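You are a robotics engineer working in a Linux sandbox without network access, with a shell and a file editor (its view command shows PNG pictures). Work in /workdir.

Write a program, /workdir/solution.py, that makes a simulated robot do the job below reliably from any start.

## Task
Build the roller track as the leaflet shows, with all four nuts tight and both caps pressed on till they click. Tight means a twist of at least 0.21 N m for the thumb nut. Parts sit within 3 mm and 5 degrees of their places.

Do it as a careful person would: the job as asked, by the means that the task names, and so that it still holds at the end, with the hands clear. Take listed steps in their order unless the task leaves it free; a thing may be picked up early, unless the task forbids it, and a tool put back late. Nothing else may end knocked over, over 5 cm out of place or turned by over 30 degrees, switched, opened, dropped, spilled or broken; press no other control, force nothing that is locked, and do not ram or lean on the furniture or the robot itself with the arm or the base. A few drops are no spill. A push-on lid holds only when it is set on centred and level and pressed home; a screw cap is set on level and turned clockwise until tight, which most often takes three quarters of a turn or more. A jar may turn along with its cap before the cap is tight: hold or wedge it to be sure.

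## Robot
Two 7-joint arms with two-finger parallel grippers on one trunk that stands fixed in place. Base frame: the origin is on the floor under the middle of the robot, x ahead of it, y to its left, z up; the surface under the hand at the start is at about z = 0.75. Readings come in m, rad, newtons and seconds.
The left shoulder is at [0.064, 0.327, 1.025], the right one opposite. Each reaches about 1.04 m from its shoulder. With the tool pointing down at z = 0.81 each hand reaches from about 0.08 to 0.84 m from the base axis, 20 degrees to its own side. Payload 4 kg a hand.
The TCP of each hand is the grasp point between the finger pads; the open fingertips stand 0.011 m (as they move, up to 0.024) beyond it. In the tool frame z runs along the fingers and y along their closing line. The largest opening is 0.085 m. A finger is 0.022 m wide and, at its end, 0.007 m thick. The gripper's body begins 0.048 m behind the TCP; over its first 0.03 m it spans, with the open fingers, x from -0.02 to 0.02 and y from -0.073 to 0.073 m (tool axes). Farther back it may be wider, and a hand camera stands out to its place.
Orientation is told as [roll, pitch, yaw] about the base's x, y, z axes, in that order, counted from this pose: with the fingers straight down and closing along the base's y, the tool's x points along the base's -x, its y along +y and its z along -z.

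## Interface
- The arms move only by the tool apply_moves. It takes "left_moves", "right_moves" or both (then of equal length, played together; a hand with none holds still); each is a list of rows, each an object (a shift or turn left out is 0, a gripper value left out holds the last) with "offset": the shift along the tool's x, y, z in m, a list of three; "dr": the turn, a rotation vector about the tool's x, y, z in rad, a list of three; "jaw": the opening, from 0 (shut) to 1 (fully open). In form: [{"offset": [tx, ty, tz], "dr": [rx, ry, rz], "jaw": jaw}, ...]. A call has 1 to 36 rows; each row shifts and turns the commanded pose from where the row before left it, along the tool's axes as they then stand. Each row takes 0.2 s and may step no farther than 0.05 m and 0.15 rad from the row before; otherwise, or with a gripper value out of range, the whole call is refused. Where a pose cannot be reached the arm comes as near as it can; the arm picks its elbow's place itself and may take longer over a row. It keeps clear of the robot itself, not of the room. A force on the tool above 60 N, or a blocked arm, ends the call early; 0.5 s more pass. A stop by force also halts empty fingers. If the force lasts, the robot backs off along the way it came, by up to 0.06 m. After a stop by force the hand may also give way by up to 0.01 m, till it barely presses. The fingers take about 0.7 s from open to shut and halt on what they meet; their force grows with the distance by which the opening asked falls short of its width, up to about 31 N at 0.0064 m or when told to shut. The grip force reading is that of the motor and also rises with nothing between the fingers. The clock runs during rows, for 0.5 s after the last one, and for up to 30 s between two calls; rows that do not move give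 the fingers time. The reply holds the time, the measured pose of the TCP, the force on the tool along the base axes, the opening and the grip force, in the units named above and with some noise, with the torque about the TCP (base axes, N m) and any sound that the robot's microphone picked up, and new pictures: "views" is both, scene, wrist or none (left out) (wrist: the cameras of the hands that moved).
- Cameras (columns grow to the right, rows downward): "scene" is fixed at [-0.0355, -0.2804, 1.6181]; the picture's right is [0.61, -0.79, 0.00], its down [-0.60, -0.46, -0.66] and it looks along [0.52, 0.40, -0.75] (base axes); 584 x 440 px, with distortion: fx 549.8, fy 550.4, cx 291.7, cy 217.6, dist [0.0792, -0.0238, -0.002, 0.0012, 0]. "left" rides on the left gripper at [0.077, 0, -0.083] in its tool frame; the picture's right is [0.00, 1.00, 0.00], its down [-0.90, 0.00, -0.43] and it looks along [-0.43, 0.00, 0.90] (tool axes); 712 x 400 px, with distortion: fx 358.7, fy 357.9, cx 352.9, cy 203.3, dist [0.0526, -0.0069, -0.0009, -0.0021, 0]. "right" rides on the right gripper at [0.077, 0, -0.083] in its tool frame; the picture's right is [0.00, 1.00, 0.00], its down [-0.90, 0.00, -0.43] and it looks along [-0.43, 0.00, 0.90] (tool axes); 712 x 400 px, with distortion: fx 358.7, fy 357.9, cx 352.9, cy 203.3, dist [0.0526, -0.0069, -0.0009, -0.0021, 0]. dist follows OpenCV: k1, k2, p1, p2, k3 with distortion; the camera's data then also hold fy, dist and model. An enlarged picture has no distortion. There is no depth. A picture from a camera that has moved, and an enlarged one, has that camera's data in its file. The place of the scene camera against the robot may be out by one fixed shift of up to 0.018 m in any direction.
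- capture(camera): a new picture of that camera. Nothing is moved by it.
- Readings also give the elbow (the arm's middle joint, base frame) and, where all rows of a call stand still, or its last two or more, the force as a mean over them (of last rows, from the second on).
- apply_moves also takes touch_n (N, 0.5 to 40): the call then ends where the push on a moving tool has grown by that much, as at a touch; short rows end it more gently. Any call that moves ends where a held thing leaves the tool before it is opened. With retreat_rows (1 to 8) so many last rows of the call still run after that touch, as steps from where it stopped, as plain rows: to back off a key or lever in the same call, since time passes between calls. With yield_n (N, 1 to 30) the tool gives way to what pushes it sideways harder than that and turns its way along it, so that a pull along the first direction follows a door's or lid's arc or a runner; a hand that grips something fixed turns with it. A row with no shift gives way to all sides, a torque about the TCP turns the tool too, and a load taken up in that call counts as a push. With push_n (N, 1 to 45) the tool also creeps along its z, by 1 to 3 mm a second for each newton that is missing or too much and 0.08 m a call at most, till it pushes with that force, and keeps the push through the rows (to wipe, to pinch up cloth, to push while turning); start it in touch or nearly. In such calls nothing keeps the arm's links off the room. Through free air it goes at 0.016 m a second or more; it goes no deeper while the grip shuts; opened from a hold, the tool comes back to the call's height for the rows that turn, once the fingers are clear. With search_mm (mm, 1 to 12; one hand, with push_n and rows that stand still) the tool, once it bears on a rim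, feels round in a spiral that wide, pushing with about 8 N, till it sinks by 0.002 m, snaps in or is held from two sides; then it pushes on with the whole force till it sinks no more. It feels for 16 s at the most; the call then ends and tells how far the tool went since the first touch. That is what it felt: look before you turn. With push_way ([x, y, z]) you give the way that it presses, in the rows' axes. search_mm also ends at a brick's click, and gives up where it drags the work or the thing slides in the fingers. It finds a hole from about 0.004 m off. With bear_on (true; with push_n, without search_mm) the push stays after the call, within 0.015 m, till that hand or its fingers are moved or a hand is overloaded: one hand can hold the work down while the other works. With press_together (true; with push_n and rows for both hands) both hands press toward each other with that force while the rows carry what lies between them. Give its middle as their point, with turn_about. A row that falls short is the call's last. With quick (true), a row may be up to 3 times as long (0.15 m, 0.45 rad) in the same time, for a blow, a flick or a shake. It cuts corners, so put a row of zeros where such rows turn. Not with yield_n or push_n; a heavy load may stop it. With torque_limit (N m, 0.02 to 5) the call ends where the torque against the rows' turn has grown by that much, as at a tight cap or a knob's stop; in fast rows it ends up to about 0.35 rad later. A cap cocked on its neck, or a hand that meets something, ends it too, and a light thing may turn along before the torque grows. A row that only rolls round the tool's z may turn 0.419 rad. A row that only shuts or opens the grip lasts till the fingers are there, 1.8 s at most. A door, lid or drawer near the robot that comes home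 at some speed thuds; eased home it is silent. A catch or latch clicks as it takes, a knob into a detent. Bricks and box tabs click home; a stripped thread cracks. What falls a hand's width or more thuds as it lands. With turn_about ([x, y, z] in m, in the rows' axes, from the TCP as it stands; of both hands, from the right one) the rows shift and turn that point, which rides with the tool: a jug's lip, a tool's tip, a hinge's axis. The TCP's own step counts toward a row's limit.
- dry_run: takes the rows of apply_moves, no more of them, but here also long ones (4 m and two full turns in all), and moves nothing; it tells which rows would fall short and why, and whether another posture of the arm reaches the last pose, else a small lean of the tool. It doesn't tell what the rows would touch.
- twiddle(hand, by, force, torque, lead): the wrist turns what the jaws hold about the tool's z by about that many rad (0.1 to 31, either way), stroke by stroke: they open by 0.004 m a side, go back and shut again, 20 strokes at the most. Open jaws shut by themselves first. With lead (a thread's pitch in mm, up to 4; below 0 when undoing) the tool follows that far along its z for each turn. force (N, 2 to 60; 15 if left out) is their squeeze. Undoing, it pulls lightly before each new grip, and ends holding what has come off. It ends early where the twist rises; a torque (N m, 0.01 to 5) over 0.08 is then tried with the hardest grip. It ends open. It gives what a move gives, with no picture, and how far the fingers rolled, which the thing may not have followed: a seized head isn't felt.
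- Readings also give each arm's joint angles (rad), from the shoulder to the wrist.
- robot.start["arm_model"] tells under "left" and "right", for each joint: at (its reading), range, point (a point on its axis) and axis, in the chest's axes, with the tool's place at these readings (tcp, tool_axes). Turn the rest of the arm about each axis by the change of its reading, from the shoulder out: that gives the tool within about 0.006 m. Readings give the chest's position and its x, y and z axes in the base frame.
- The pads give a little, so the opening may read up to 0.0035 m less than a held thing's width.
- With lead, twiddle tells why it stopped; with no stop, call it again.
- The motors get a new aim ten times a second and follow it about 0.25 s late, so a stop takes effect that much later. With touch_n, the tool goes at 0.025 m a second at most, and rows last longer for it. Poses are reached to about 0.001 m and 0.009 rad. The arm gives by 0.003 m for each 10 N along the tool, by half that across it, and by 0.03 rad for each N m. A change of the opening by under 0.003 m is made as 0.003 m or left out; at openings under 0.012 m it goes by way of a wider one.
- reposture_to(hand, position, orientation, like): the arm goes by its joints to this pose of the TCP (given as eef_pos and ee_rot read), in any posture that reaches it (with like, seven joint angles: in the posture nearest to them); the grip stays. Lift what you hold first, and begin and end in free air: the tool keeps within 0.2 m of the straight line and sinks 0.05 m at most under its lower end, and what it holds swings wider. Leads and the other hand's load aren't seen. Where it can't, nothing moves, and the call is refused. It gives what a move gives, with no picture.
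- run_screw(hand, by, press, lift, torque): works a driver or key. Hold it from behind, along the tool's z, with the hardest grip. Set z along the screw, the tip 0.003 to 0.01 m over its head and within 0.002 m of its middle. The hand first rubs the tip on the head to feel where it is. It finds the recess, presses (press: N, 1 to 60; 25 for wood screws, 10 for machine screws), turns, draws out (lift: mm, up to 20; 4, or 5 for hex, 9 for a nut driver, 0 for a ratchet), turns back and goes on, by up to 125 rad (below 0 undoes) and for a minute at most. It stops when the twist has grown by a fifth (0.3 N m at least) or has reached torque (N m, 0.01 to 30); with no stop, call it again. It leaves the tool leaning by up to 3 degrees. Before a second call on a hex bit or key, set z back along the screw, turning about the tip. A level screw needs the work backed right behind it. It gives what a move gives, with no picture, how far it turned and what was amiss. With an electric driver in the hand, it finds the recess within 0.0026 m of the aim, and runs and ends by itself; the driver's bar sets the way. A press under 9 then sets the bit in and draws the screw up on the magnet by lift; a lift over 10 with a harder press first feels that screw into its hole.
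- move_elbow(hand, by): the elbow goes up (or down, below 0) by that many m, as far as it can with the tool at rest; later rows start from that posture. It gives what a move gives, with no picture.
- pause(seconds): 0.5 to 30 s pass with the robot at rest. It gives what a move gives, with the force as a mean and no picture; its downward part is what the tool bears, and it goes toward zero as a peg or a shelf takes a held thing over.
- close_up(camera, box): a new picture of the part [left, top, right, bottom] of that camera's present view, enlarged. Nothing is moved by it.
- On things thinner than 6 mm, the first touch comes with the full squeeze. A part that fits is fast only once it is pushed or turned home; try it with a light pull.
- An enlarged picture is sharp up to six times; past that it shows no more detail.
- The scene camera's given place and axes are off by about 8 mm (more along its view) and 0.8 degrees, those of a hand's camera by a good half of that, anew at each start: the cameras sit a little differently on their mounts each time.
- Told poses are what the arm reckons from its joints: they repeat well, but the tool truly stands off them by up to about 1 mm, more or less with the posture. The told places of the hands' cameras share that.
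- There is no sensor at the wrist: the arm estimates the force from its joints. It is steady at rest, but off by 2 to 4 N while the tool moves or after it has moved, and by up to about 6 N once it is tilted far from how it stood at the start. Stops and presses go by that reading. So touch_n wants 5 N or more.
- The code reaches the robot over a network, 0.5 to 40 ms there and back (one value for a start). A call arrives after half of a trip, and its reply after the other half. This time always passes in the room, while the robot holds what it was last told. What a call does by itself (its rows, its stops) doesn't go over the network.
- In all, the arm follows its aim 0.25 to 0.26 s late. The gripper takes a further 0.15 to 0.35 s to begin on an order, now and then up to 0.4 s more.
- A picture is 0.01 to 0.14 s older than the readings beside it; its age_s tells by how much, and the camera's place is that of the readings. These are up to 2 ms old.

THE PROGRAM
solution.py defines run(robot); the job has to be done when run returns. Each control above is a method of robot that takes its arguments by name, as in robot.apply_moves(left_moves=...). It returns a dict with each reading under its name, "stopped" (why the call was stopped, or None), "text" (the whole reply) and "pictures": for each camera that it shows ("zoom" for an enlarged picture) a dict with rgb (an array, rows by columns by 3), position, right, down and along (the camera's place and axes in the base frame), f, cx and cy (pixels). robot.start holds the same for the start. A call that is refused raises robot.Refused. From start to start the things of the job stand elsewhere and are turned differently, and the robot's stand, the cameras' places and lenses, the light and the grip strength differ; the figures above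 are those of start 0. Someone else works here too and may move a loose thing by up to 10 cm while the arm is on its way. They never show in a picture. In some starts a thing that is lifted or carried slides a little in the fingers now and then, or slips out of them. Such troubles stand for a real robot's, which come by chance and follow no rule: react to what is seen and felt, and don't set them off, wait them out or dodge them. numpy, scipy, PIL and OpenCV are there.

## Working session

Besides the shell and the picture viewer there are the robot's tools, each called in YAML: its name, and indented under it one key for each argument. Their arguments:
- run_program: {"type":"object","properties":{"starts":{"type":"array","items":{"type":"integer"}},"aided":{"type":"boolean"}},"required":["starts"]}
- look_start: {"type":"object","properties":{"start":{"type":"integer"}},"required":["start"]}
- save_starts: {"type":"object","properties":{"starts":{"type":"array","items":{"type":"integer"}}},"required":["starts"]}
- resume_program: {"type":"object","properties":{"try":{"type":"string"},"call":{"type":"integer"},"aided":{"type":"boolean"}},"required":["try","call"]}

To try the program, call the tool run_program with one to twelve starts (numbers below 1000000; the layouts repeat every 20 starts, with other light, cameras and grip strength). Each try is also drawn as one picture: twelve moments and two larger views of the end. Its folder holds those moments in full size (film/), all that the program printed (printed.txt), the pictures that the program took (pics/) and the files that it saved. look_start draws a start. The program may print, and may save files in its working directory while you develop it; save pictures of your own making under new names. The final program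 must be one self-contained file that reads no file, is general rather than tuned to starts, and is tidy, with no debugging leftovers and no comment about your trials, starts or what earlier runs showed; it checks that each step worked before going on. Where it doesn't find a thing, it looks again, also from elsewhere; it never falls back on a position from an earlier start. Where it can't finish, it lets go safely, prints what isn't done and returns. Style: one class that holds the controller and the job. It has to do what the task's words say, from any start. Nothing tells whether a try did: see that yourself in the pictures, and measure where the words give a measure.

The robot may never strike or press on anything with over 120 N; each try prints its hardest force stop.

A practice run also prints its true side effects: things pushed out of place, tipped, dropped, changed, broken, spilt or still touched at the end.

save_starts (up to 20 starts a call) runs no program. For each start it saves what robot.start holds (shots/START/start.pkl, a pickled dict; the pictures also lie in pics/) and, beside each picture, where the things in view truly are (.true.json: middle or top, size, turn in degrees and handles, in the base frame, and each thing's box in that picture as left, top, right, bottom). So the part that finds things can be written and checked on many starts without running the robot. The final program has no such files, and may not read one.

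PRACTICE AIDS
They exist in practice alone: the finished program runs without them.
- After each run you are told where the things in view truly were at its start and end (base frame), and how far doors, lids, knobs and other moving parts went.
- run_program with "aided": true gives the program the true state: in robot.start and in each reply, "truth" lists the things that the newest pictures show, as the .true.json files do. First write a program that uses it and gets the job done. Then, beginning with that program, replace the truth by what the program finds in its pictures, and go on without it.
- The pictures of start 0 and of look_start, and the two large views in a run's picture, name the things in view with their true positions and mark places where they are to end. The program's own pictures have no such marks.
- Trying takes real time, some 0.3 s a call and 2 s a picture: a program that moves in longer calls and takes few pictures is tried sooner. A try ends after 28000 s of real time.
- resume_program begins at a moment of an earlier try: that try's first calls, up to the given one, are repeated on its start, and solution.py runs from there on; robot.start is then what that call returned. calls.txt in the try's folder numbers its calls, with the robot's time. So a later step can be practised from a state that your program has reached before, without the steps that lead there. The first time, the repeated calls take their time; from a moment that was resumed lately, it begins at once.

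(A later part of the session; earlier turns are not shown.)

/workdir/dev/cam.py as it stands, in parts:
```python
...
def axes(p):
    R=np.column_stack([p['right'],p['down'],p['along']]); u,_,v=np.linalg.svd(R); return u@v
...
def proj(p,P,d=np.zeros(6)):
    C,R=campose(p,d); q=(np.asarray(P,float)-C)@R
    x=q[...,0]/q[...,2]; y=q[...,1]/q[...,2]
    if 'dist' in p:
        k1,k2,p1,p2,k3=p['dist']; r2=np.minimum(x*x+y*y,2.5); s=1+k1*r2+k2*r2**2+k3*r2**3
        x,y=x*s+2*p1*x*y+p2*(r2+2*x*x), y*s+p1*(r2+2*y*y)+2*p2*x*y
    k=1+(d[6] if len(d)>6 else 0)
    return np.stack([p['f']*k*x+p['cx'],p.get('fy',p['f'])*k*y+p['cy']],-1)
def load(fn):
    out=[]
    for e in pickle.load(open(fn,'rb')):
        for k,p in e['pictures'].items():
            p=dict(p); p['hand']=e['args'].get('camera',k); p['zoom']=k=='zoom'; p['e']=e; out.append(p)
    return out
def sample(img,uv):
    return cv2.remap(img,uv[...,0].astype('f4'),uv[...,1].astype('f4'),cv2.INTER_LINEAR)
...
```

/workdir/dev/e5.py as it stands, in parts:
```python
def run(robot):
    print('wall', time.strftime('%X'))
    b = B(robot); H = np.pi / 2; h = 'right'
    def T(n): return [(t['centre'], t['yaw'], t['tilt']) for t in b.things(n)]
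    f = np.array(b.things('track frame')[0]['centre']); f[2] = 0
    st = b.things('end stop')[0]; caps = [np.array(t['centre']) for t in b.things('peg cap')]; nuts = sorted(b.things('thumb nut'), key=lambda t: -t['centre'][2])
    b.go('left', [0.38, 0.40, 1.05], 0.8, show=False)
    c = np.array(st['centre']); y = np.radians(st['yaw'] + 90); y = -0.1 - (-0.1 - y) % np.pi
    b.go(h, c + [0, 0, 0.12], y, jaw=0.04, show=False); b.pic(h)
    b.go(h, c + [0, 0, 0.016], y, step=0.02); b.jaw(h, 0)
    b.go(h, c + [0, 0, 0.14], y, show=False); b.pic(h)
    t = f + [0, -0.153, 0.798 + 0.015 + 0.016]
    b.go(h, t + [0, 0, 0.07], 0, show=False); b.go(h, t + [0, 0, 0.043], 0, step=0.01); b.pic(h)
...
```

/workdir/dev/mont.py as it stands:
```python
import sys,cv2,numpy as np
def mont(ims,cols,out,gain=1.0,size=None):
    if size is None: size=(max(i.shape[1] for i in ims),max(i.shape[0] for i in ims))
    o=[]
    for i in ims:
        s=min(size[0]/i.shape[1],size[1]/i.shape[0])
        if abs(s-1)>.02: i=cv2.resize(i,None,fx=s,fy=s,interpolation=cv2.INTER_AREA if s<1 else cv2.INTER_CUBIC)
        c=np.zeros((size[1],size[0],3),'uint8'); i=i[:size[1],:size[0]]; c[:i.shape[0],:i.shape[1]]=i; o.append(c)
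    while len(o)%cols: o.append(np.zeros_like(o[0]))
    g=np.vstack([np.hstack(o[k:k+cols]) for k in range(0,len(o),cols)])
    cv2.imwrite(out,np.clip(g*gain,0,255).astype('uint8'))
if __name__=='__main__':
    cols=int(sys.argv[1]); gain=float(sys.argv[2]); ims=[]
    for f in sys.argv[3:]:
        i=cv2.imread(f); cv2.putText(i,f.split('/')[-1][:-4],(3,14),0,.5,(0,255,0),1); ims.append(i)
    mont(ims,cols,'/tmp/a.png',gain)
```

View /tmp/a.png

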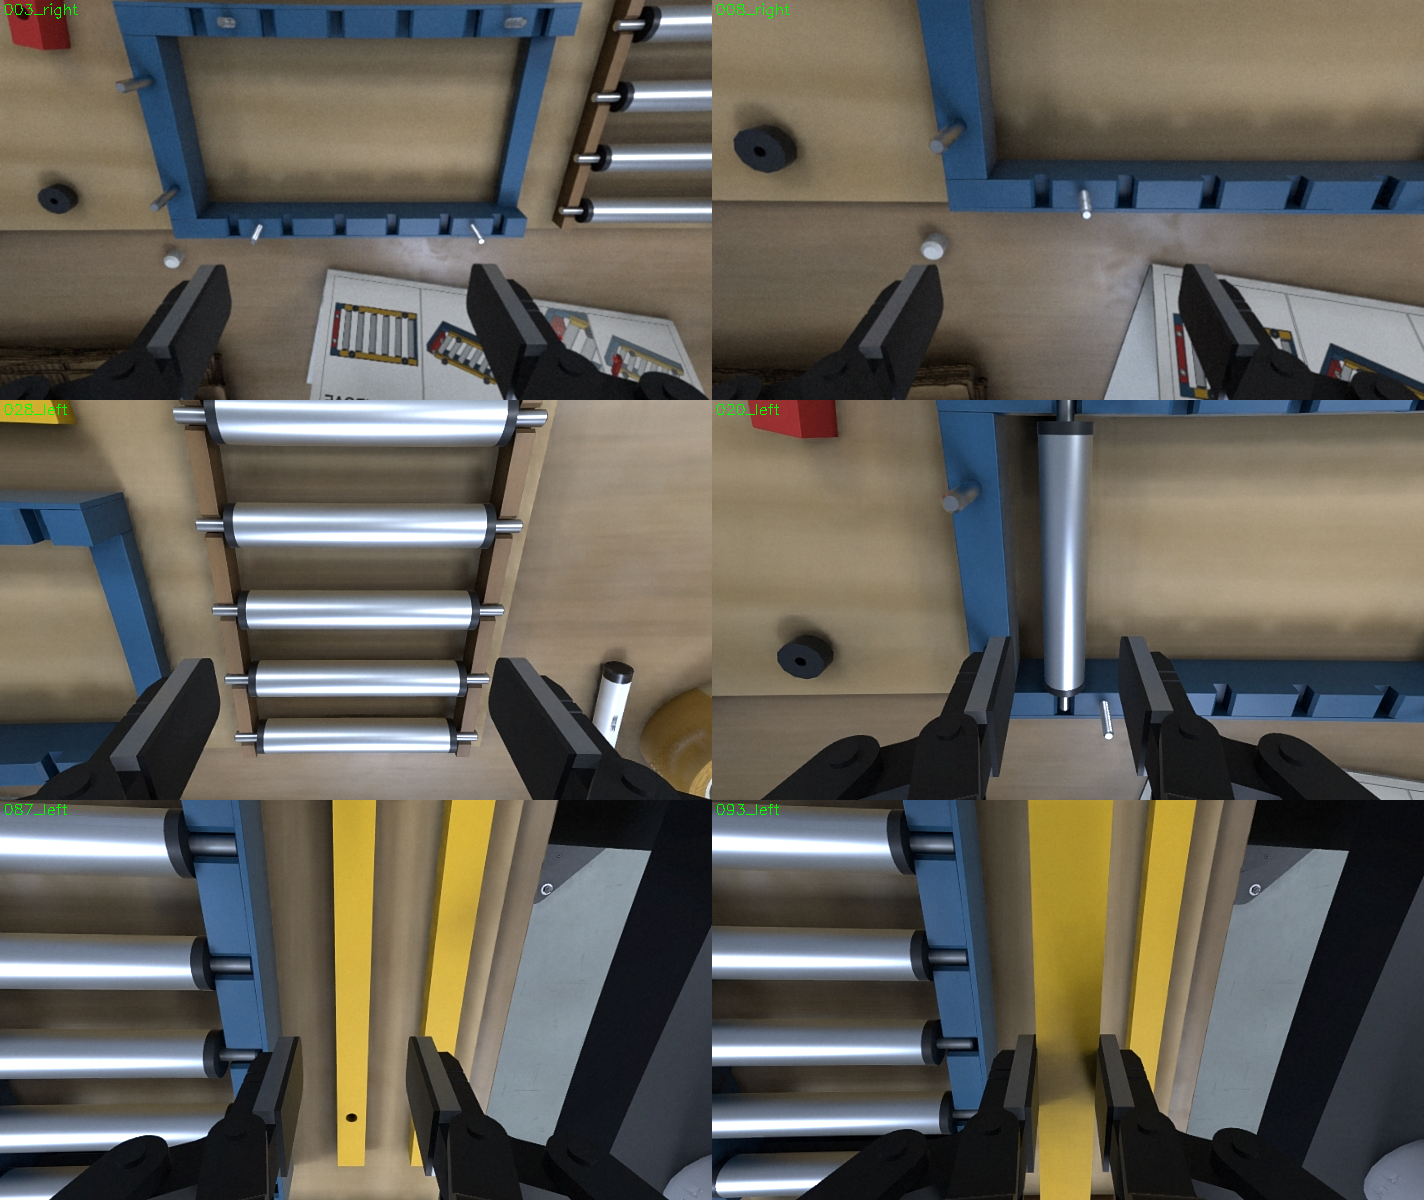

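```bash
cd /workdir && cut -c1-150 runs/006_start0/printed.txt | head -40; cut -c1-200 runs/008_start8/printed.txt | sed -n 28,60p; python3 dev/mont.py 2 1.8 runs/007_start0/pics/174_right.png runs/007_start0/pics/175_zoom.png runs/008_start8/pics/012_right.png runs/008_start8/pics/027_right.png runs/008_start8/pics/045_right.png runs/008_start8/pics/090_right.png
```

```text
#1 t8.8 l [0.38   0.3602 1.0299]  F[-1.0, 0.2, 0.9] Mz0.09 w0.0852 g0.0 q7 2.084 
[-1.019, 0.154, -1.037, 1.827, 0.138, 1.239, 2.084] [0.0839, 0.3852, 1.441]
#2 t12.8 r [ 0.3796 -0.3599  1.0295]  F[-0.5, 0.6, 1.0] Mz-0.08 w0.0852 g0.0 q7 2.086 
[-1.026, 0.15, -1.04, 1.833, 0.134, 1.232, 2.086] [0.0819, -0.3831, 1.4421]
#4 t15.8 l [0.3204 0.4248 0.7864] e[ 0.4 -0.2  0.4][ 4  0 -5] F[-0.9, -1.0, 0.7] Mz0.0 w0.0403 g0.1 q7 1.243 
#5 t17.1 l [0.3202 0.4247 0.7865]  F[-0.5, -2.0, 1.4] Mz0.1 w0.0245 g30.8 q7 1.243 
#6 t19.0 l [0.3198 0.4253 0.894 ] e[-0.2  0.3  0. ][ 0 -5  1] F[-0.1, -1.1, -2.3] Mz0.01 w0.0245 g30.8 q7 1.628 
#8 t24.0 l [0.51   0.0147 0.8194] e[ 0.  -0.3 -0.6][ 2  4 -7] F[-0.1, -0.3, -2.4] Mz-0.2 w0.0245 g30.3 q7 1.969 
#9 t25.5 l [0.5099 0.0154 0.8199] e[-0.1  0.4 -0.1][2 4 4] F[-0.4, 0.1, -1.3] Mz-0.21 w0.0245 g31.4 q7 1.962 
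#10 t26.3 l [0.5099 0.0146 0.8202] e[-0.1 -0.4  0.2][  1 -10   4] F[1.0, -0.6, -1.7] Mz0.04 w0.0245 g31.2 q7 1.936 
#11 t27.0 l [0.5099 0.0145 0.8195] e[-0.1 -0.5 -0.5][ 2  5 -5] F[0.1, -0.4, -1.6] Mz-0.14 w0.0245 g30.5 q7 1.957 
#13 t28.8 l [0.51   0.0148 0.8049] e[ 0.  -0.2  3.9][-5 -2  3] F[-0.8, -0.2, -2.0] Mz0.06 w0.0245 g30.5 q7 1.934 stopped in row 5 (left hand): the for
[[0.51, 0.015, 0.792], [0.374, 0.425, 0.774], [0.428, 0.425, 0.774], [0.482, 0.425, 0.774], [0.536, 0.425, 0.774], [0.59, 0.425, 0.774]]
#23 t46.1 l [0.5097 0.0651 0.8044] e[-0.3  0.1  3.4][ 2 -2  0] F[-0.9, -0.5, 0.3] Mz0.1 w0.0245 g30.5 q7 1.963 stopped in row 6 (left hand): the force
#32 t64.0 l [0.5098 0.1154 0.8049] e[-0.2  0.4  3.9][-4  0  0] F[-2.0, -1.5, 0.7] Mz-0.08 w0.0245 g30.9 q7 2.012 stopped in row 5 (left hand): the for
#41 t80.4 l [0.5107 0.165  0.8039] e[ 0.7 -0.   2.9][-3  5 -4] F[-0.4, -0.8, -1.9] Mz0.1 w0.0245 g30.7 q7 -0.524 stopped in row 5 (left hand): the for
#50 t96.6 l [0.5099 0.215  0.8042] e[-0.1 -0.   3.2][0 2 0] F[0.3, -0.3, 0.0] Mz0.07 w0.0245 g30.2 q7 -0.438 stopped in row 5 (left hand): the force o
#54 t103.1 l [0.5895 0.4249 0.7849] e[-0.5 -0.1 -1.1][0 0 3] F[-0.2, -0.7, 0.5] Mz0.01 w0.0401 g0.1 q7 1.319 
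#55 t104.6 l [0.5893 0.4259 0.7862]  F[1.0, 0.9, 0.2] Mz0.17 w0.0245 g31.1 q7 1.316 
#56 t106.5 l [0.5902 0.4252 0.8935] e[ 0.2  0.2 -0.5][0 2 0] F[0.4, -0.9, -1.4] Mz0.16 w0.0245 g30.7 q7 1.398 
#58 t110.9 l [0.5101 0.2654 0.8204] e[0.1 0.4 0.4][ 0 -2 -4] F[-1.3, -1.0, -1.2] Mz-0.01 w0.0245 g31.3 q7 -0.318 
#59 t111.6 l [0.5104 0.2651 0.8205] e[0.4 0.1 0.5][ 0 -2  6] F[-0.8, -0.6, -1.2] Mz0.11 w0.0245 g31.0 q7 -0.325 
#60 t112.3 l [0.5097 0.2646 0.8192] e[-0.3 -0.4 -0.8][ 0 -2 -4] F[-0.6, 0.8, -1.3] Mz-0.13 w0.0245 g31.1 q7 -0.321 
#61 t113.0 l [0.5101 0.2652 0.8201] e[0.1 0.2 0.1][0 0 6] F[-0.1, 0.4, -1.5] Mz-0.08 w0.0245 g30.6 q7 -0.325 
#63 t114.8 l [0.5103 0.2648 0.8045] e[ 0.3 -0.2  3.5][ 0  3 -4] F[-0.8, 0.0, 2.4] Mz-0.04 w0.0245 g30.6 q7 -0.325 stopped in row 5 (left hand): the fo
[[0.51, 0.015, 0.792], [0.508, 0.065, 0.792], [0.509, 0.115, 0.792], [0.512, 0.165, 0.792], [0.509, 0.215, 0.792], [0.512, 0.265, 0.792]]
#69 t121.5 l [0.3706 0.1299 0.7843] e[ 0.6 -0.1 -0.2][-2  2  0] F[-0.3, -0.9, -0.4] Mz-0.14 w0.036 g0.1 q7 0.401 
#70 t122.2 l [0.3709 0.13   0.7843] e[ 0.9  0.  -0.2][-2  2  1] F[-0.4, -0.7, -0.2] Mz-0.12 w0.036 g0.0 q7 0.401 
#71 t123.6 l [0.3706 0.131  0.7846]  F[-0.4, -0.7, 1.1] Mz-0.02 w0.0192 g30.6 q7 0.401 
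#72 t125.5 l [0.369  0.1294 0.8851] e[-1.  -0.6  0.1][-2  2  1] F[-0.4, -1.0, -1.3] Mz0.05 w0.0192 g30.7 q7 0.585 
#75 t128.1 l [0.5944 0.1407 0.8554] e[-0.6  0.7 -0.1][ 3 -3  1] F[-1.0, -0.5, 0.0] Mz-0.02 w0.0192 g31.0 q7 0.881 
#76 t128.8 l [0.5956 0.1396 0.8555] e[ 0.6 -0.4  0. ][-2  3 -7] F[-1.1, -1.0, -1.6] Mz-0.03 w0.0192 g31.0 q7 0.897 
[{'name': 'guide rail', 'centre': [0.596, 0.139, 0.836], 'size': [0.29, 0.019, 0.014], 'yaw': -90.0, 'tilt': 0, 'foot_top_z': [0.829, 0.843]}, {'name'
#78 t131.2 l [0.5953 0.1399 0.8245] e[ 0.3 -0.1  3. ][-2  0  3] F[-1.9, 0.4, 5.0] Mz-0.12 w0.0187 g30.8 q7 0.857 
#79 t132.7 l [0.5952 0.1399 0.8244]  F[-0.7, -0.6, 0.6] Mz-0.07 w0.0319 g0.0 q7 0.859 
[{'name': 'guide rail', 'centre': [0.595, 0.139, 0.805], 'size': [0.29, 0.019, 0.014], 'yaw': -90.0, 'tilt': 0, 'foot_top_z': [0.798, 0.812]}, {'name'
#84 t137.6 l [0.3168 0.1296 0.784 ] e[-1.2 -0.4 -0.5][ 3  4 -4] F[-0.2, -1.1, 0.8] Mz-0.02 w0.036 g0.0 q7 0.276 
#85 t138.3 l [0.3191 0.13   0.784 ] e[ 1.1  0.  -0.5][3 3 5] F[-1.1, -0.8, 0.1] Mz-0.01 w0.036 g0.0 q7 0.276 
#86 t139.6 l [0.319 0.13  0.785]  F[-1.2, 0.8, 1.1] Mz-0.04 w0.0187 g30.9 q7 0.274 
#87 t141.6 l [0.3176 0.1297 0.8848] e[-0.4 -0.3 -0.2][ 3  0 -4] F[0.0, -0.2, -1.9] Mz0.25 w0.0187 g30.8 q7 0.52 
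[([0.556, -0.128, 0.836], -148.0, 3)]
#48 t64.2 r [ 0.5576 -0.1274  0.8604]  F[0.8, -0.1, 0.8] Mz-0.02 w0.0336 g0.0 q7 2.396 
[([0.465, -0.128, 0.836], 32.0, 0), ([0.555, -0.128, 0.836], -148.0, 0)]
#52 t68.7 r [ 0.5493 -0.2768  0.7843] e[ 0.3 -0.8 -0.7][-5 -5  4] F[-0.5, -0.4, 0.9] Mz0.2 w0.0448 g0.1 q7 1.937 
#53 t70.3 r [ 0.5492 -0.277   0.7851]  F[-0.5, 0.0, 0.6] Mz0.11 w0.028 g33.7 q7 1.937 
#56 t74.5 r [ 0.427  -0.0586  0.8535] e[ 0.5 -0.1 -0.5][-3 -1 -2] F[0.8, -1.2, 1.2] Mz0.19 w0.028 g34.0 q7 1.89 
#57 t80.1 r [ 0.425  -0.0603  0.845 ]  F[0.5, -1.3, 2.3] Mz0.17 w0.028 g33.3 q7 1.868 the right tool went since the first touch: [-0.002, -0.0016, -0.0061] | stopped in row 6 (right hand): it sank and
[([0.425, -0.06, 0.826], -27.0, 0), ([0.635, -0.23, 0.758], -106.0, 0), ([0.325, -0.324, 0.766], 51.0, 0)]
#59 t83.1 r [ 0.4241 -0.0597  0.8444]  F[-2.8, -0.6, 0.4] Mz0.17 w0.028 g33.7 q7 -0.03 
9.351293087005615
#60 t87.7 r [ 0.4254 -0.0603  0.8446]  F[0.4, -0.9, 1.6] Mz0.08 w0.028 g33.7 q7 1.539 
6.302819490432739
#61 t90.3 r [ 0.4236 -0.0595  0.8443]  F[-3.0, -2.8, 1.0] Mz0.08 w0.028 g34.0 q7 -0.016 
7.685137987136841
#62 t94.7 r [ 0.4257 -0.0602  0.8446]  F[0.9, -1.1, 1.3] Mz0.1 w0.028 g34.4 q7 1.564 
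5.1342453956604
#63 t97.3 r [ 0.4233 -0.0595  0.844 ]  F[-4.2, -1.7, 0.8] Mz0.09 w0.028 g34.4 q7 0.003 
7.100471258163452
#64 t102.6 r [ 0.4255 -0.0602  0.8442]  F[0.2, -1.8, 0.7] Mz0.0 w0.028 g32.9 q7 1.58 
6.0324578285217285
#65 t105.7 r [ 0.4235 -0.0595  0.8435]  F[-4.2, -1.8, 0.9] Mz0.1 w0.028 g33.7 q7 0.017 
10.118616819381714
#66 t111.2 r [ 0.425  -0.0599  0.8428]  F[0.4, -0.8, 1.4] Mz0.08 w0.028 g33.8 q7 1.595 
8.444879293441772
[([0.425, -0.06, 0.824], -28.0, 0), ([0.635, -0.23, 0.758], -106.0, 0), ([0.325, -0.324, 0.766], 51.0, 0)]
#68 t118.3 r [ 0.4245 -0.0603  0.8425]  F[0.3, -0.9, -0.4] Mz0.01 w0.0416 g0.1 q7 0.44 fingers rolled: 1.501 | strokes: 2
#69 t124.6 r [ 0.4241 -0.0601  0.8426]  F[0.2, -0.1, 1.2] Mz0.02 w0.042 g0.1 q7 -0.347 fingers rolled: 0.995 | strokes: 1
[([0.425, -0.06, 0.824], -171.0, 0), ([0.635, -0.23, 0.758], -106.0, 0), ([0.325, -0.324, 0.766], 51.0, 0)] [([0.51, 0.025, 0.797], -90.0, 0)]
#73 t129.2 r [0.5968 0.0409 0.8   ] e[0.3 0.9 0. ][ 6 -4 -1] F[0.3, -0.4, 0.4] Mz0.02 w0.042 g0.0 q7 0.773 
#74 t131.0 r [0.5964 0.0405 0.7997]  F[-1.4, -1.2, 2.1] Mz0.1 w0.0208 g34.1 q7 0.775 
#75 t134.1 r [ 0.5966 -0.0145  0.7993] e[ 0.1  5.5 -0.7][ 16  -4 -17] F[0.3, 9.0, 1.0] Mz-0.73 w0.0216 g34.1 q7 0.805 
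wall 21:47:24
```

View /tmp/a.png

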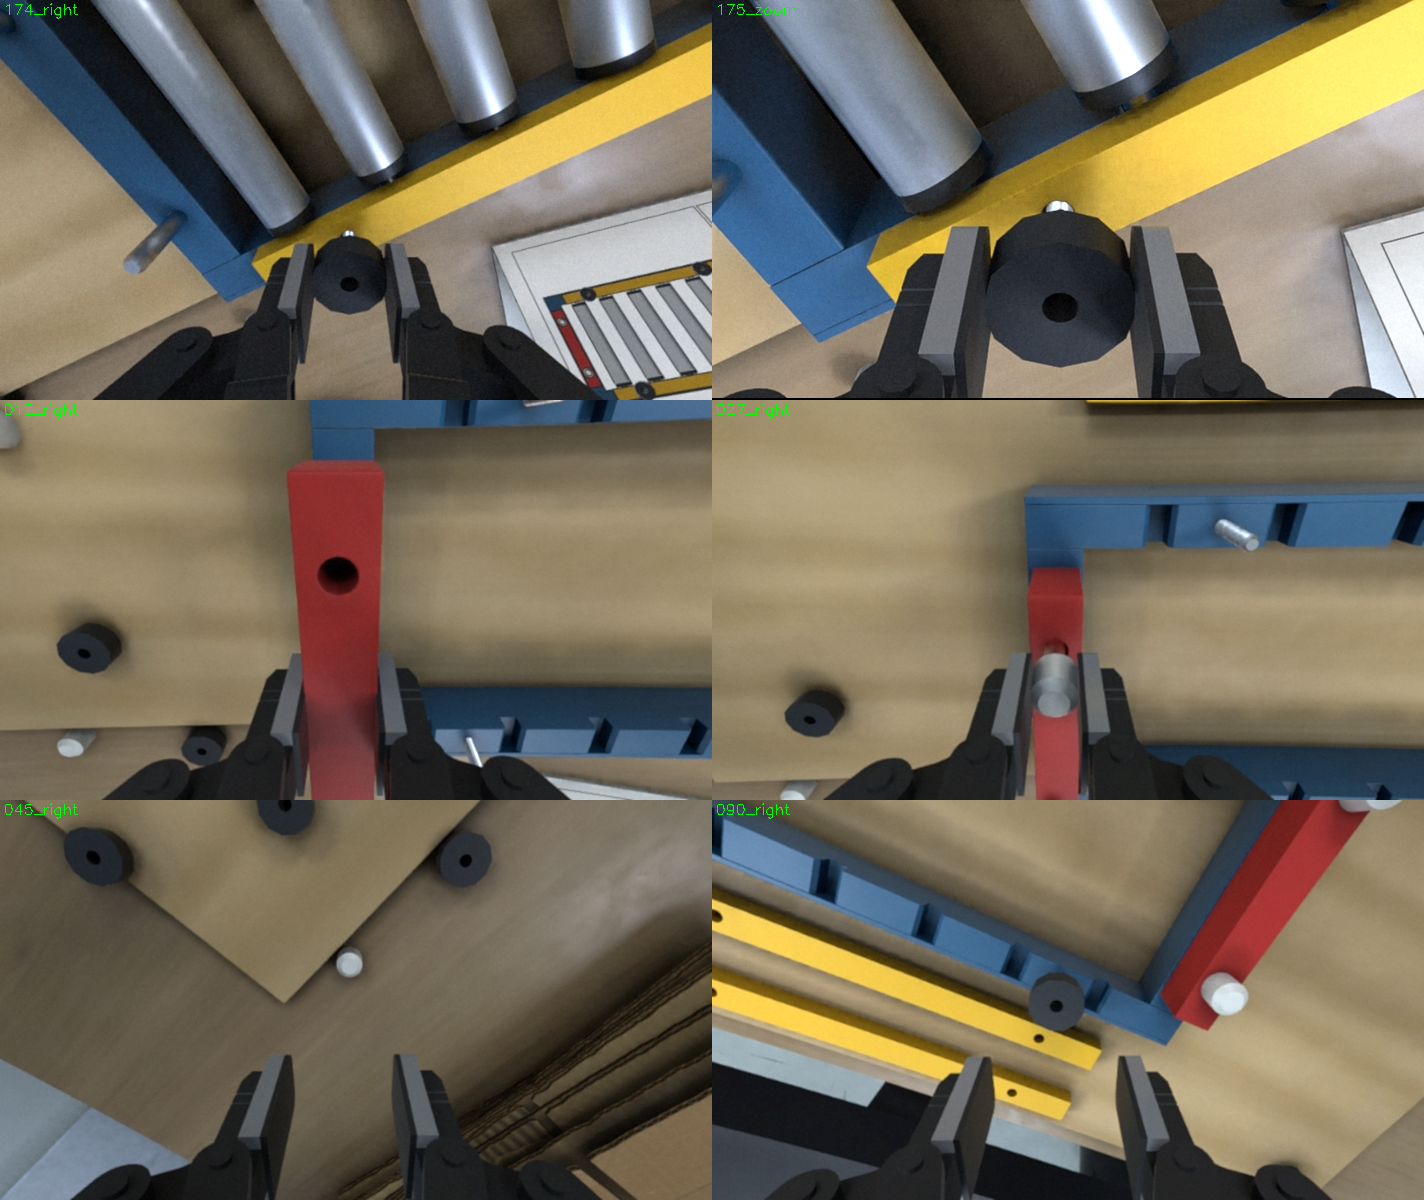

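```bash
cd /workdir && cat > dev/ortho.py <<'EOF'
import sys,json,pickle; sys.path.insert(0,'dev')
from cam import *; from mont import mont
ims=[]
for s in range(20):
    st=pickle.load(open(f'shots/{s}/start.pkl','rb')); th=json.load(open(f'shots/{s}/pics/000_scene.true.json'))['things']
    f=None
    for c in ('scene','left','right'):
        for t in json.load(open(f'shots/{s}/pics/000_{c}.true.json'))['things']:
            if t['name']=='track frame': f=t['centre']
    X,Y=np.meshgrid(np.arange(.42,-.28,-.003),np.arange(.6,-.55,-.003),indexing='ij'); P=np.dstack([X+f[0],Y+f[1],0*X+.752])
    out=np.zeros(X.shape+(3,),'uint8')
    for c in ('scene','left','right'):
        p=st['pictures'][c]; uv=proj(p,P); im=sample(p['rgb'],uv); h,w=p['rgb'].shape[:2]
        ok=(uv[...,0]>0)&(uv[...,0]<w-1)&(uv[...,1]>0)&(uv[...,1]<h-1)
        if c!='scene': ok&=(im.max(2)>35)&((uv[...,1]<260)|(abs(uv[...,0]-353)<110))
        out[ok]=im[ok]
    out=np.ascontiguousarray(out[...,::-1]); cv2.putText(out,str(s),(3,14),0,.5,(0,255,0),1)
    for x in (.1,.2,.3): cv2.line(out,(0,int((.42-x)/.003)),(8,int((.42-x)/.003)),(0,255,0))
    ims.append(out)
mont(ims,4,'/tmp/a.png',1.5)
EOF
python3 dev/ortho.py
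```

```text
(no output)
```

View /tmp/a.png

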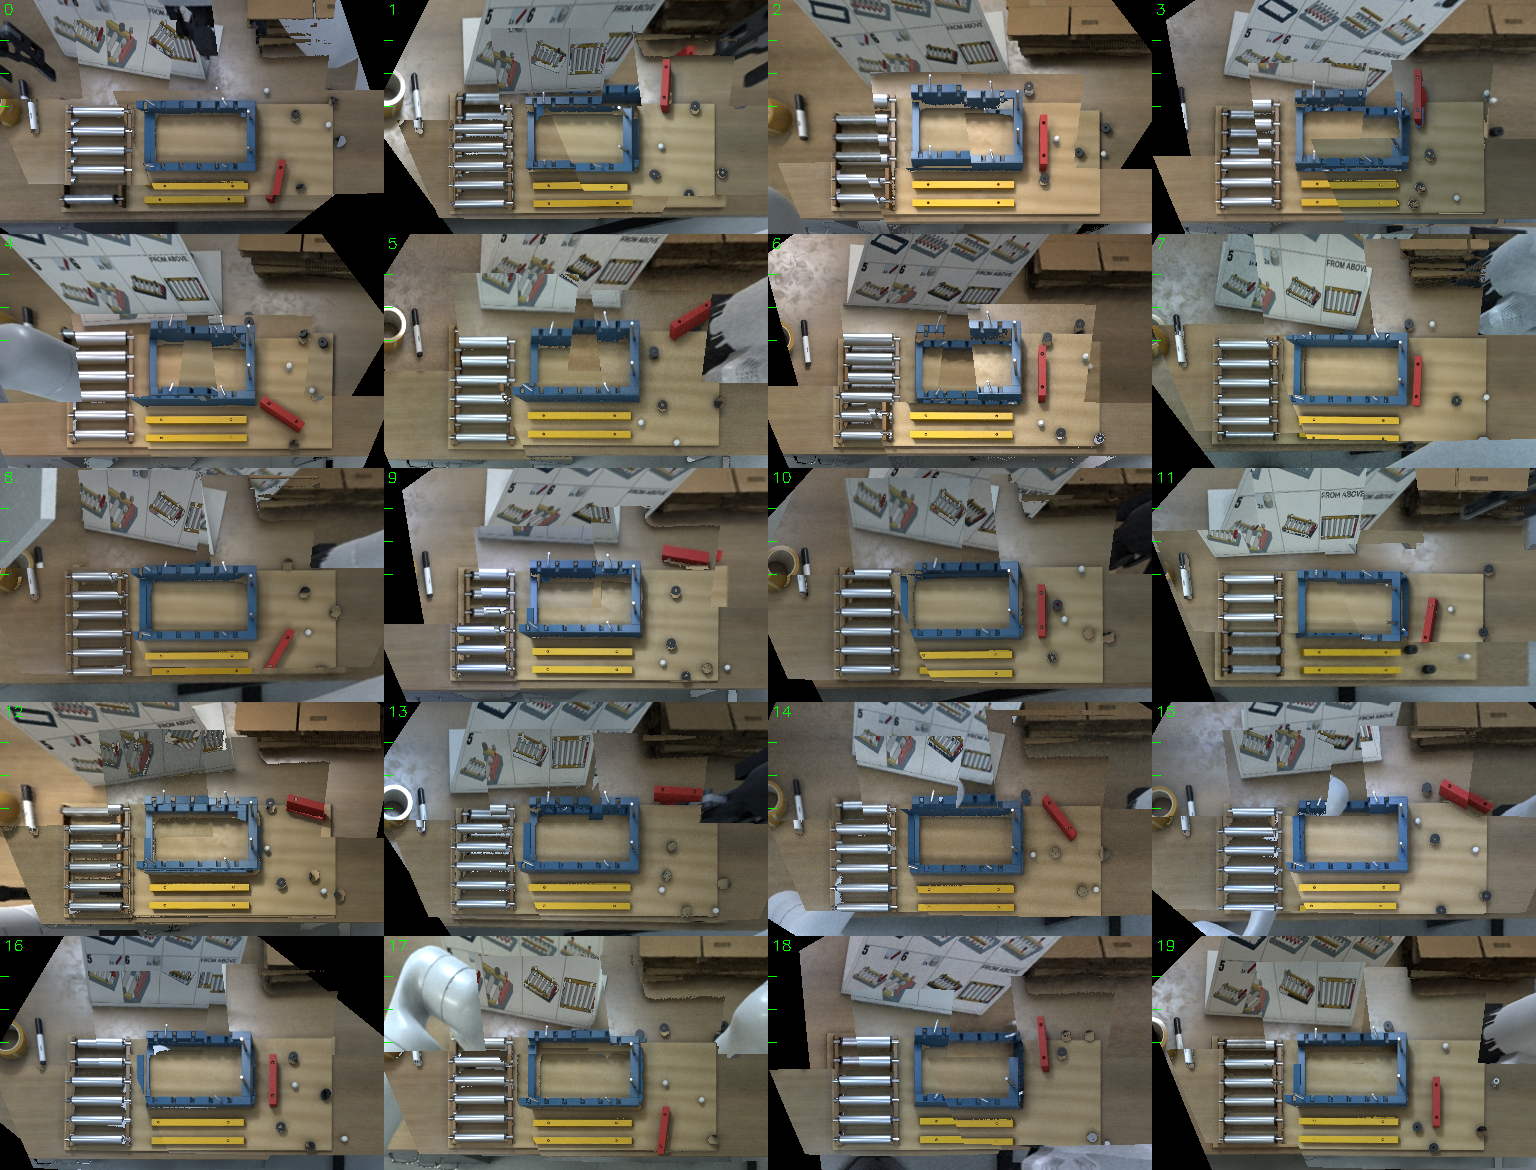

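```bash
cd /workdir && cat > dev/colors.py <<'EOF'
import sys,json,pickle; sys.path.insert(0,'dev')
from cam import *
import collections
for s in range(20):
    st=pickle.load(open(f'shots/{s}/start.pkl','rb'))
    for c in ('left','right'):
        p=st['pictures'][c]; im=p['rgb'].astype(float); th=json.load(open(f'shots/{s}/pics/000_{c}.true.json'))['things']
        r,g,b=im.transpose(2,0,1); out={}
        def add(k,m):
            if m.sum()>20: v=np.median(im[m],0); out[k]='%s %3d %5.2f %5.2f'%(k,v[1],np.log(v[2]/v[0]),np.log(v[1]/v[0]))
        top=np.zeros(r.shape,bool); top[:260]=1
        add('wood',top&(r>b*1.1)&(r<b*2)&(r<1.5*g)); add('blue',top&(b>1.6*r)&(b>45)); add('yel',top&(r>2.5*b)&(r<1.5*g)&(r>60)); add('red',top&(r>2.2*g)&(r>50))
        for t in th:
            if t['name'] in('peg cap','thumb nut') :
                l,u,rr,d=t['box']
                if d<260 and l>3 and u>3 and rr<708:
                    m=np.zeros(r.shape,bool); m[u-4:d+4,l-4:rr+4]=1
                    if t['name']=='peg cap': add('cap',m&(b>=np.sort(b[m])[-60]))
                    else: add('nut',m&(r<=np.sort(r[m])[250]))
        if s%2==0 or c=='right': print(s,c[0],' | '.join(out.values()))
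for p in load('runs/005_start0/log.pkl')[:6]+load('runs/007_start0/log.pkl'):
    if p['zoom']: print(p['e']['args'],p['rgb'].shape,{k:v for k,v in p.items() if k not in('rgb','e')})
p=pickle.load(open('shots/0/start.pkl','rb'))['pictures']['scene']
def ray(u,v):
    x=cv2.undistortPoints(np.array([[[u,v]]],float),np.array([[p['f'],0,p['cx']],[0,p['fy'],p['cy']],[0,0,1]]),p['dist'])[0,0]; return axes(p)@np.r_[x,1]
def hit(u,v): d=ray(u,v); return p['position']+d*(.75-p['position'][2])/d[2]
a,b=hit(230,107),hit(330,168); n=np.cross(ray(230,107),ray(264,2)); d=np.cross(n,b-a); d/=np.linalg.norm(d); print(a,b,d)
for s in range(20):
    st=pickle.load(open(f'shots/{s}/start.pkl','rb')); h='left'; p=st['pictures'][h]
    R=Rot.from_euler('xyz',st[h+'_ee_rot']).as_matrix()@np.diag([-1,1,-1])
    if s<5: print(R.T@(p['position']-st[h+'_eef_pos']),R.T@p['along'],p['f'],p['rgb'].shape,st['chest position'])
EOF
python3 dev/colors.py
```

```text
Traceback (most recent call last):
  File "/workdir/dev/colors.py", line 15, in <module>
    l,u,rr,d=t['box']
             ~^^^^^^^
KeyError: 'box'
```

```bash
cd /workdir && sed -i "s/if t\['name'\] in('peg cap','thumb nut') :/if t['name'] in('peg cap','thumb nut') and 'box' in t:/" dev/colors.py && python3 dev/colors.py
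```

```text
0 l wood  73 -0.28 -0.10 | blue  53  0.93  0.57 | yel  49 -0.97 -0.25
0 r wood  64 -0.29 -0.12 | blue  56  0.81  0.47 | yel 100 -1.18 -0.18 | red  33 -1.02 -1.05 | nut  24  0.24  0.09 | cap 123  0.12  0.06
1 r wood  83 -0.27 -0.06 | blue  70  0.76  0.46 | yel 120 -1.14 -0.14 | red  19 -1.27 -1.10 | nut  31  0.27  0.18 | cap 150  0.12  0.08
2 l wood  82 -0.35 -0.14 | blue  36  0.74  0.49 | yel 130 -1.34 -0.19 | red  19 -1.27 -1.10 | nut  22 -0.10  0.00
2 r wood  81 -0.38 -0.15 | yel 142 -1.13 -0.20 | red  16 -1.42 -1.22 | nut  43  0.02  0.00
3 r wood  58 -0.21 -0.02 | blue  52  0.86  0.52 | yel  91 -1.12 -0.10 | nut  29  0.35  0.19 | cap 114  0.20  0.14
4 l wood  78 -0.43 -0.19 | yel 104 -1.56 -0.25 | red  14 -1.50 -1.35
4 r wood  66 -0.39 -0.13 | blue  41  0.66  0.42 | yel 110 -1.27 -0.20 | red  32 -1.12 -1.06 | nut  27  0.11  0.04
5 r wood  73 -0.31 -0.08 | blue  58  0.75  0.48 | yel 112 -1.25 -0.16 | nut  34  0.15  0.09 | cap 142  0.09  0.08
6 l wood  76 -0.41 -0.14 | blue  56  0.82  0.53 | yel 106 -1.54 -0.21
6 r wood  75 -0.35 -0.13 | yel 144 -1.10 -0.17 | nut  39  0.10  0.05 | cap 163  0.03  0.02
7 r wood  80 -0.36 -0.08 | blue  69  0.74  0.47 | yel 123 -1.25 -0.17 | red  44 -0.97 -0.94 | nut  35  0.20  0.12 | cap 139  0.07  0.07
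8 l wood  57 -0.42 -0.16 | blue  42  0.90  0.56 | yel  82 -1.58 -0.22
8 r wood  65 -0.36 -0.12 | blue  55  0.76  0.45 | yel 102 -1.14 -0.18 | red  33 -1.08 -1.05 | nut  23  0.26  0.14 | cap 121  0.08  0.05
9 r wood  71 -0.28 -0.08 | blue  74  0.68  0.37 | yel 124 -1.08 -0.14 | nut  32  0.25  0.13 | cap 130  0.13  0.09
10 l wood  63 -0.29 -0.08 | blue  46  0.93  0.57 | yel  90 -1.44 -0.15 | red  26 -1.10 -1.10
10 r wood  65 -0.30 -0.07 | blue  59  0.85  0.52 | yel 106 -1.17 -0.14 | red  37 -0.86 -0.91 | nut  25  0.32  0.17 | cap 125  0.14  0.09
11 r wood  74 -0.21 -0.05 | blue  63  0.78  0.45 | red  42 -0.87 -0.90 | nut  34  0.30  0.16 | cap 140  0.16  0.11
12 l wood  75 -0.39 -0.10 | blue  51  0.88  0.56 | yel 105 -1.46 -0.17 | cap 108  0.02  0.06
12 r wood  71 -0.41 -0.12 | blue  72  0.64  0.38 | yel 123 -1.21 -0.18 | nut  17 -0.06  0.00 | cap 131  0.02  0.04
13 r wood  67 -0.34 -0.09 | blue  58  0.83  0.51 | yel 109 -1.17 -0.14 | nut  19  0.21  0.11 | cap 112  0.12  0.08
14 l wood  69 -0.32 -0.10 | blue  54  0.88  0.52 | yel 106 -1.39 -0.16
14 r wood  66 -0.35 -0.13 | blue  52  0.78  0.49 | yel 100 -1.28 -0.20 | red  28 -1.12 -1.09 | nut  27  0.18  0.08 | cap 129  0.07  0.05
15 r wood  88 -0.23 -0.07 | blue  72  0.89  0.49 | yel 130 -1.08 -0.14 | nut  30  0.29  0.11 | cap 151  0.21  0.09
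16 l wood  72 -0.25 -0.07 | blue  51  0.94  0.56 | yel 101 -1.32 -0.14 | red  27 -1.09 -1.12
16 r wood  65 -0.29 -0.09 | blue  65  0.79  0.49 | yel 110 -1.20 -0.17 | red  43 -0.80 -0.84 | nut  27  0.27  0.16 | cap 126  0.11  0.07
17 r wood  63 -0.34 -0.09 | blue  63  0.76  0.48 | yel 106 -1.21 -0.16 | red  35 -1.01 -0.98 | cap 122  0.10  0.08 | nut  23  0.22  0.14
18 l wood  69 -0.22 -0.04 | blue  53  0.98  0.60 | yel 105 -1.35 -0.13
18 r wood  67 -0.25 -0.07 | blue  53  0.86  0.50 | yel  99 -1.12 -0.16 | red  34 -0.79 -0.87 | nut  25  0.36  0.17
19 r wood  69 -0.26 -0.07 | blue  64  0.83  0.50 | yel 111 -1.17 -0.13 | red  40 -0.87 -0.90 | nut  32  0.32  0.17 | cap 122  0.13  0.09
{'camera': 'right', 'box': [155, 91, 550, 314]} (398, 712, 3) {'position': array([0.4267, 0.0578, 1.1869]), 'right': array([-0.0018,  0.9999,  0.0137]), 'down': array([ 0.9706, -0.0016,  0.2408]), 'along': array([ 0.2407,  0.0137, -0.9705]), 'f': 641.4, 'cx': 355.4, 'cy': 200.0, 'age_s': 0.036, 'hand': 'right', 'zoom': True}
{'camera': 'right', 'box': [155, 91, 550, 314]} (398, 712, 3) {'position': array([0.3915, 0.2313, 1.1582]), 'right': array([ 0.6662,  0.7458, -0.0006]), 'down': array([ 0.6795, -0.6066,  0.4126]), 'along': array([ 0.3074, -0.2752, -0.911 ]), 'f': 641.4, 'cx': 355.4, 'cy': 200.0, 'age_s': 0.036, 'hand': 'right', 'zoom': True}
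{'camera': 'right', 'box': [234, 136, 471, 269]} (398, 712, 3) {'position': array([0.4217, 0.0445, 1.0169]), 'right': array([0.0076, 1.    , 0.0015]), 'down': array([ 0.9999, -0.0076,  0.0068]), 'along': array([ 0.0068,  0.0016, -1.    ]), 'f': 1071.8, 'cx': 356.4, 'cy': 201.1, 'age_s': 0.046, 'hand': 'right', 'zoom': True}
{'camera': 'right', 'box': [235, 130, 471, 330]} (398, 712, 3) {'position': array([0.5277, 0.0759, 0.9377]), 'right': array([0.4777, 0.8785, 0.0006]), 'down': array([ 0.7924, -0.4312,  0.4315]), 'along': array([ 0.3794, -0.2057, -0.9022]), 'f': 715.0, 'cx': 355.3, 'cy': 145.9, 'age_s': 0.047, 'hand': 'right', 'zoom': True}
[0.7636 0.5266 0.75  ] [0.7359 0.2001 0.75  ] [-0.521   0.0443 -0.8524]
[ 0.077  -0.0003 -0.0831] [-0.4294  0.0003  0.9032] 358.7 (400, 712, 3) [0.0001, 0.0001, 1.0249]
[ 0.0761  0.0001 -0.0829] [-0.4318  0.0021  0.9019] 358.7 (400, 712, 3) [0.0001, 0.0, 1.0248]
[ 0.0775  0.0006 -0.0829] [-0.4301  0.0007  0.9028] 358.7 (400, 712, 3) [-0.0, -0.0001, 1.0248]
[ 0.0765  0.0006 -0.0828] [-0.4304  0.0014  0.9027] 358.7 (400, 712, 3) [0.0, -0.0, 1.0248]
[ 0.0769 -0.0007 -0.0824] [-0.4312  0.0001  0.9022] 358.7 (400, 712, 3) [0.0, -0.0001, 1.0249]
```

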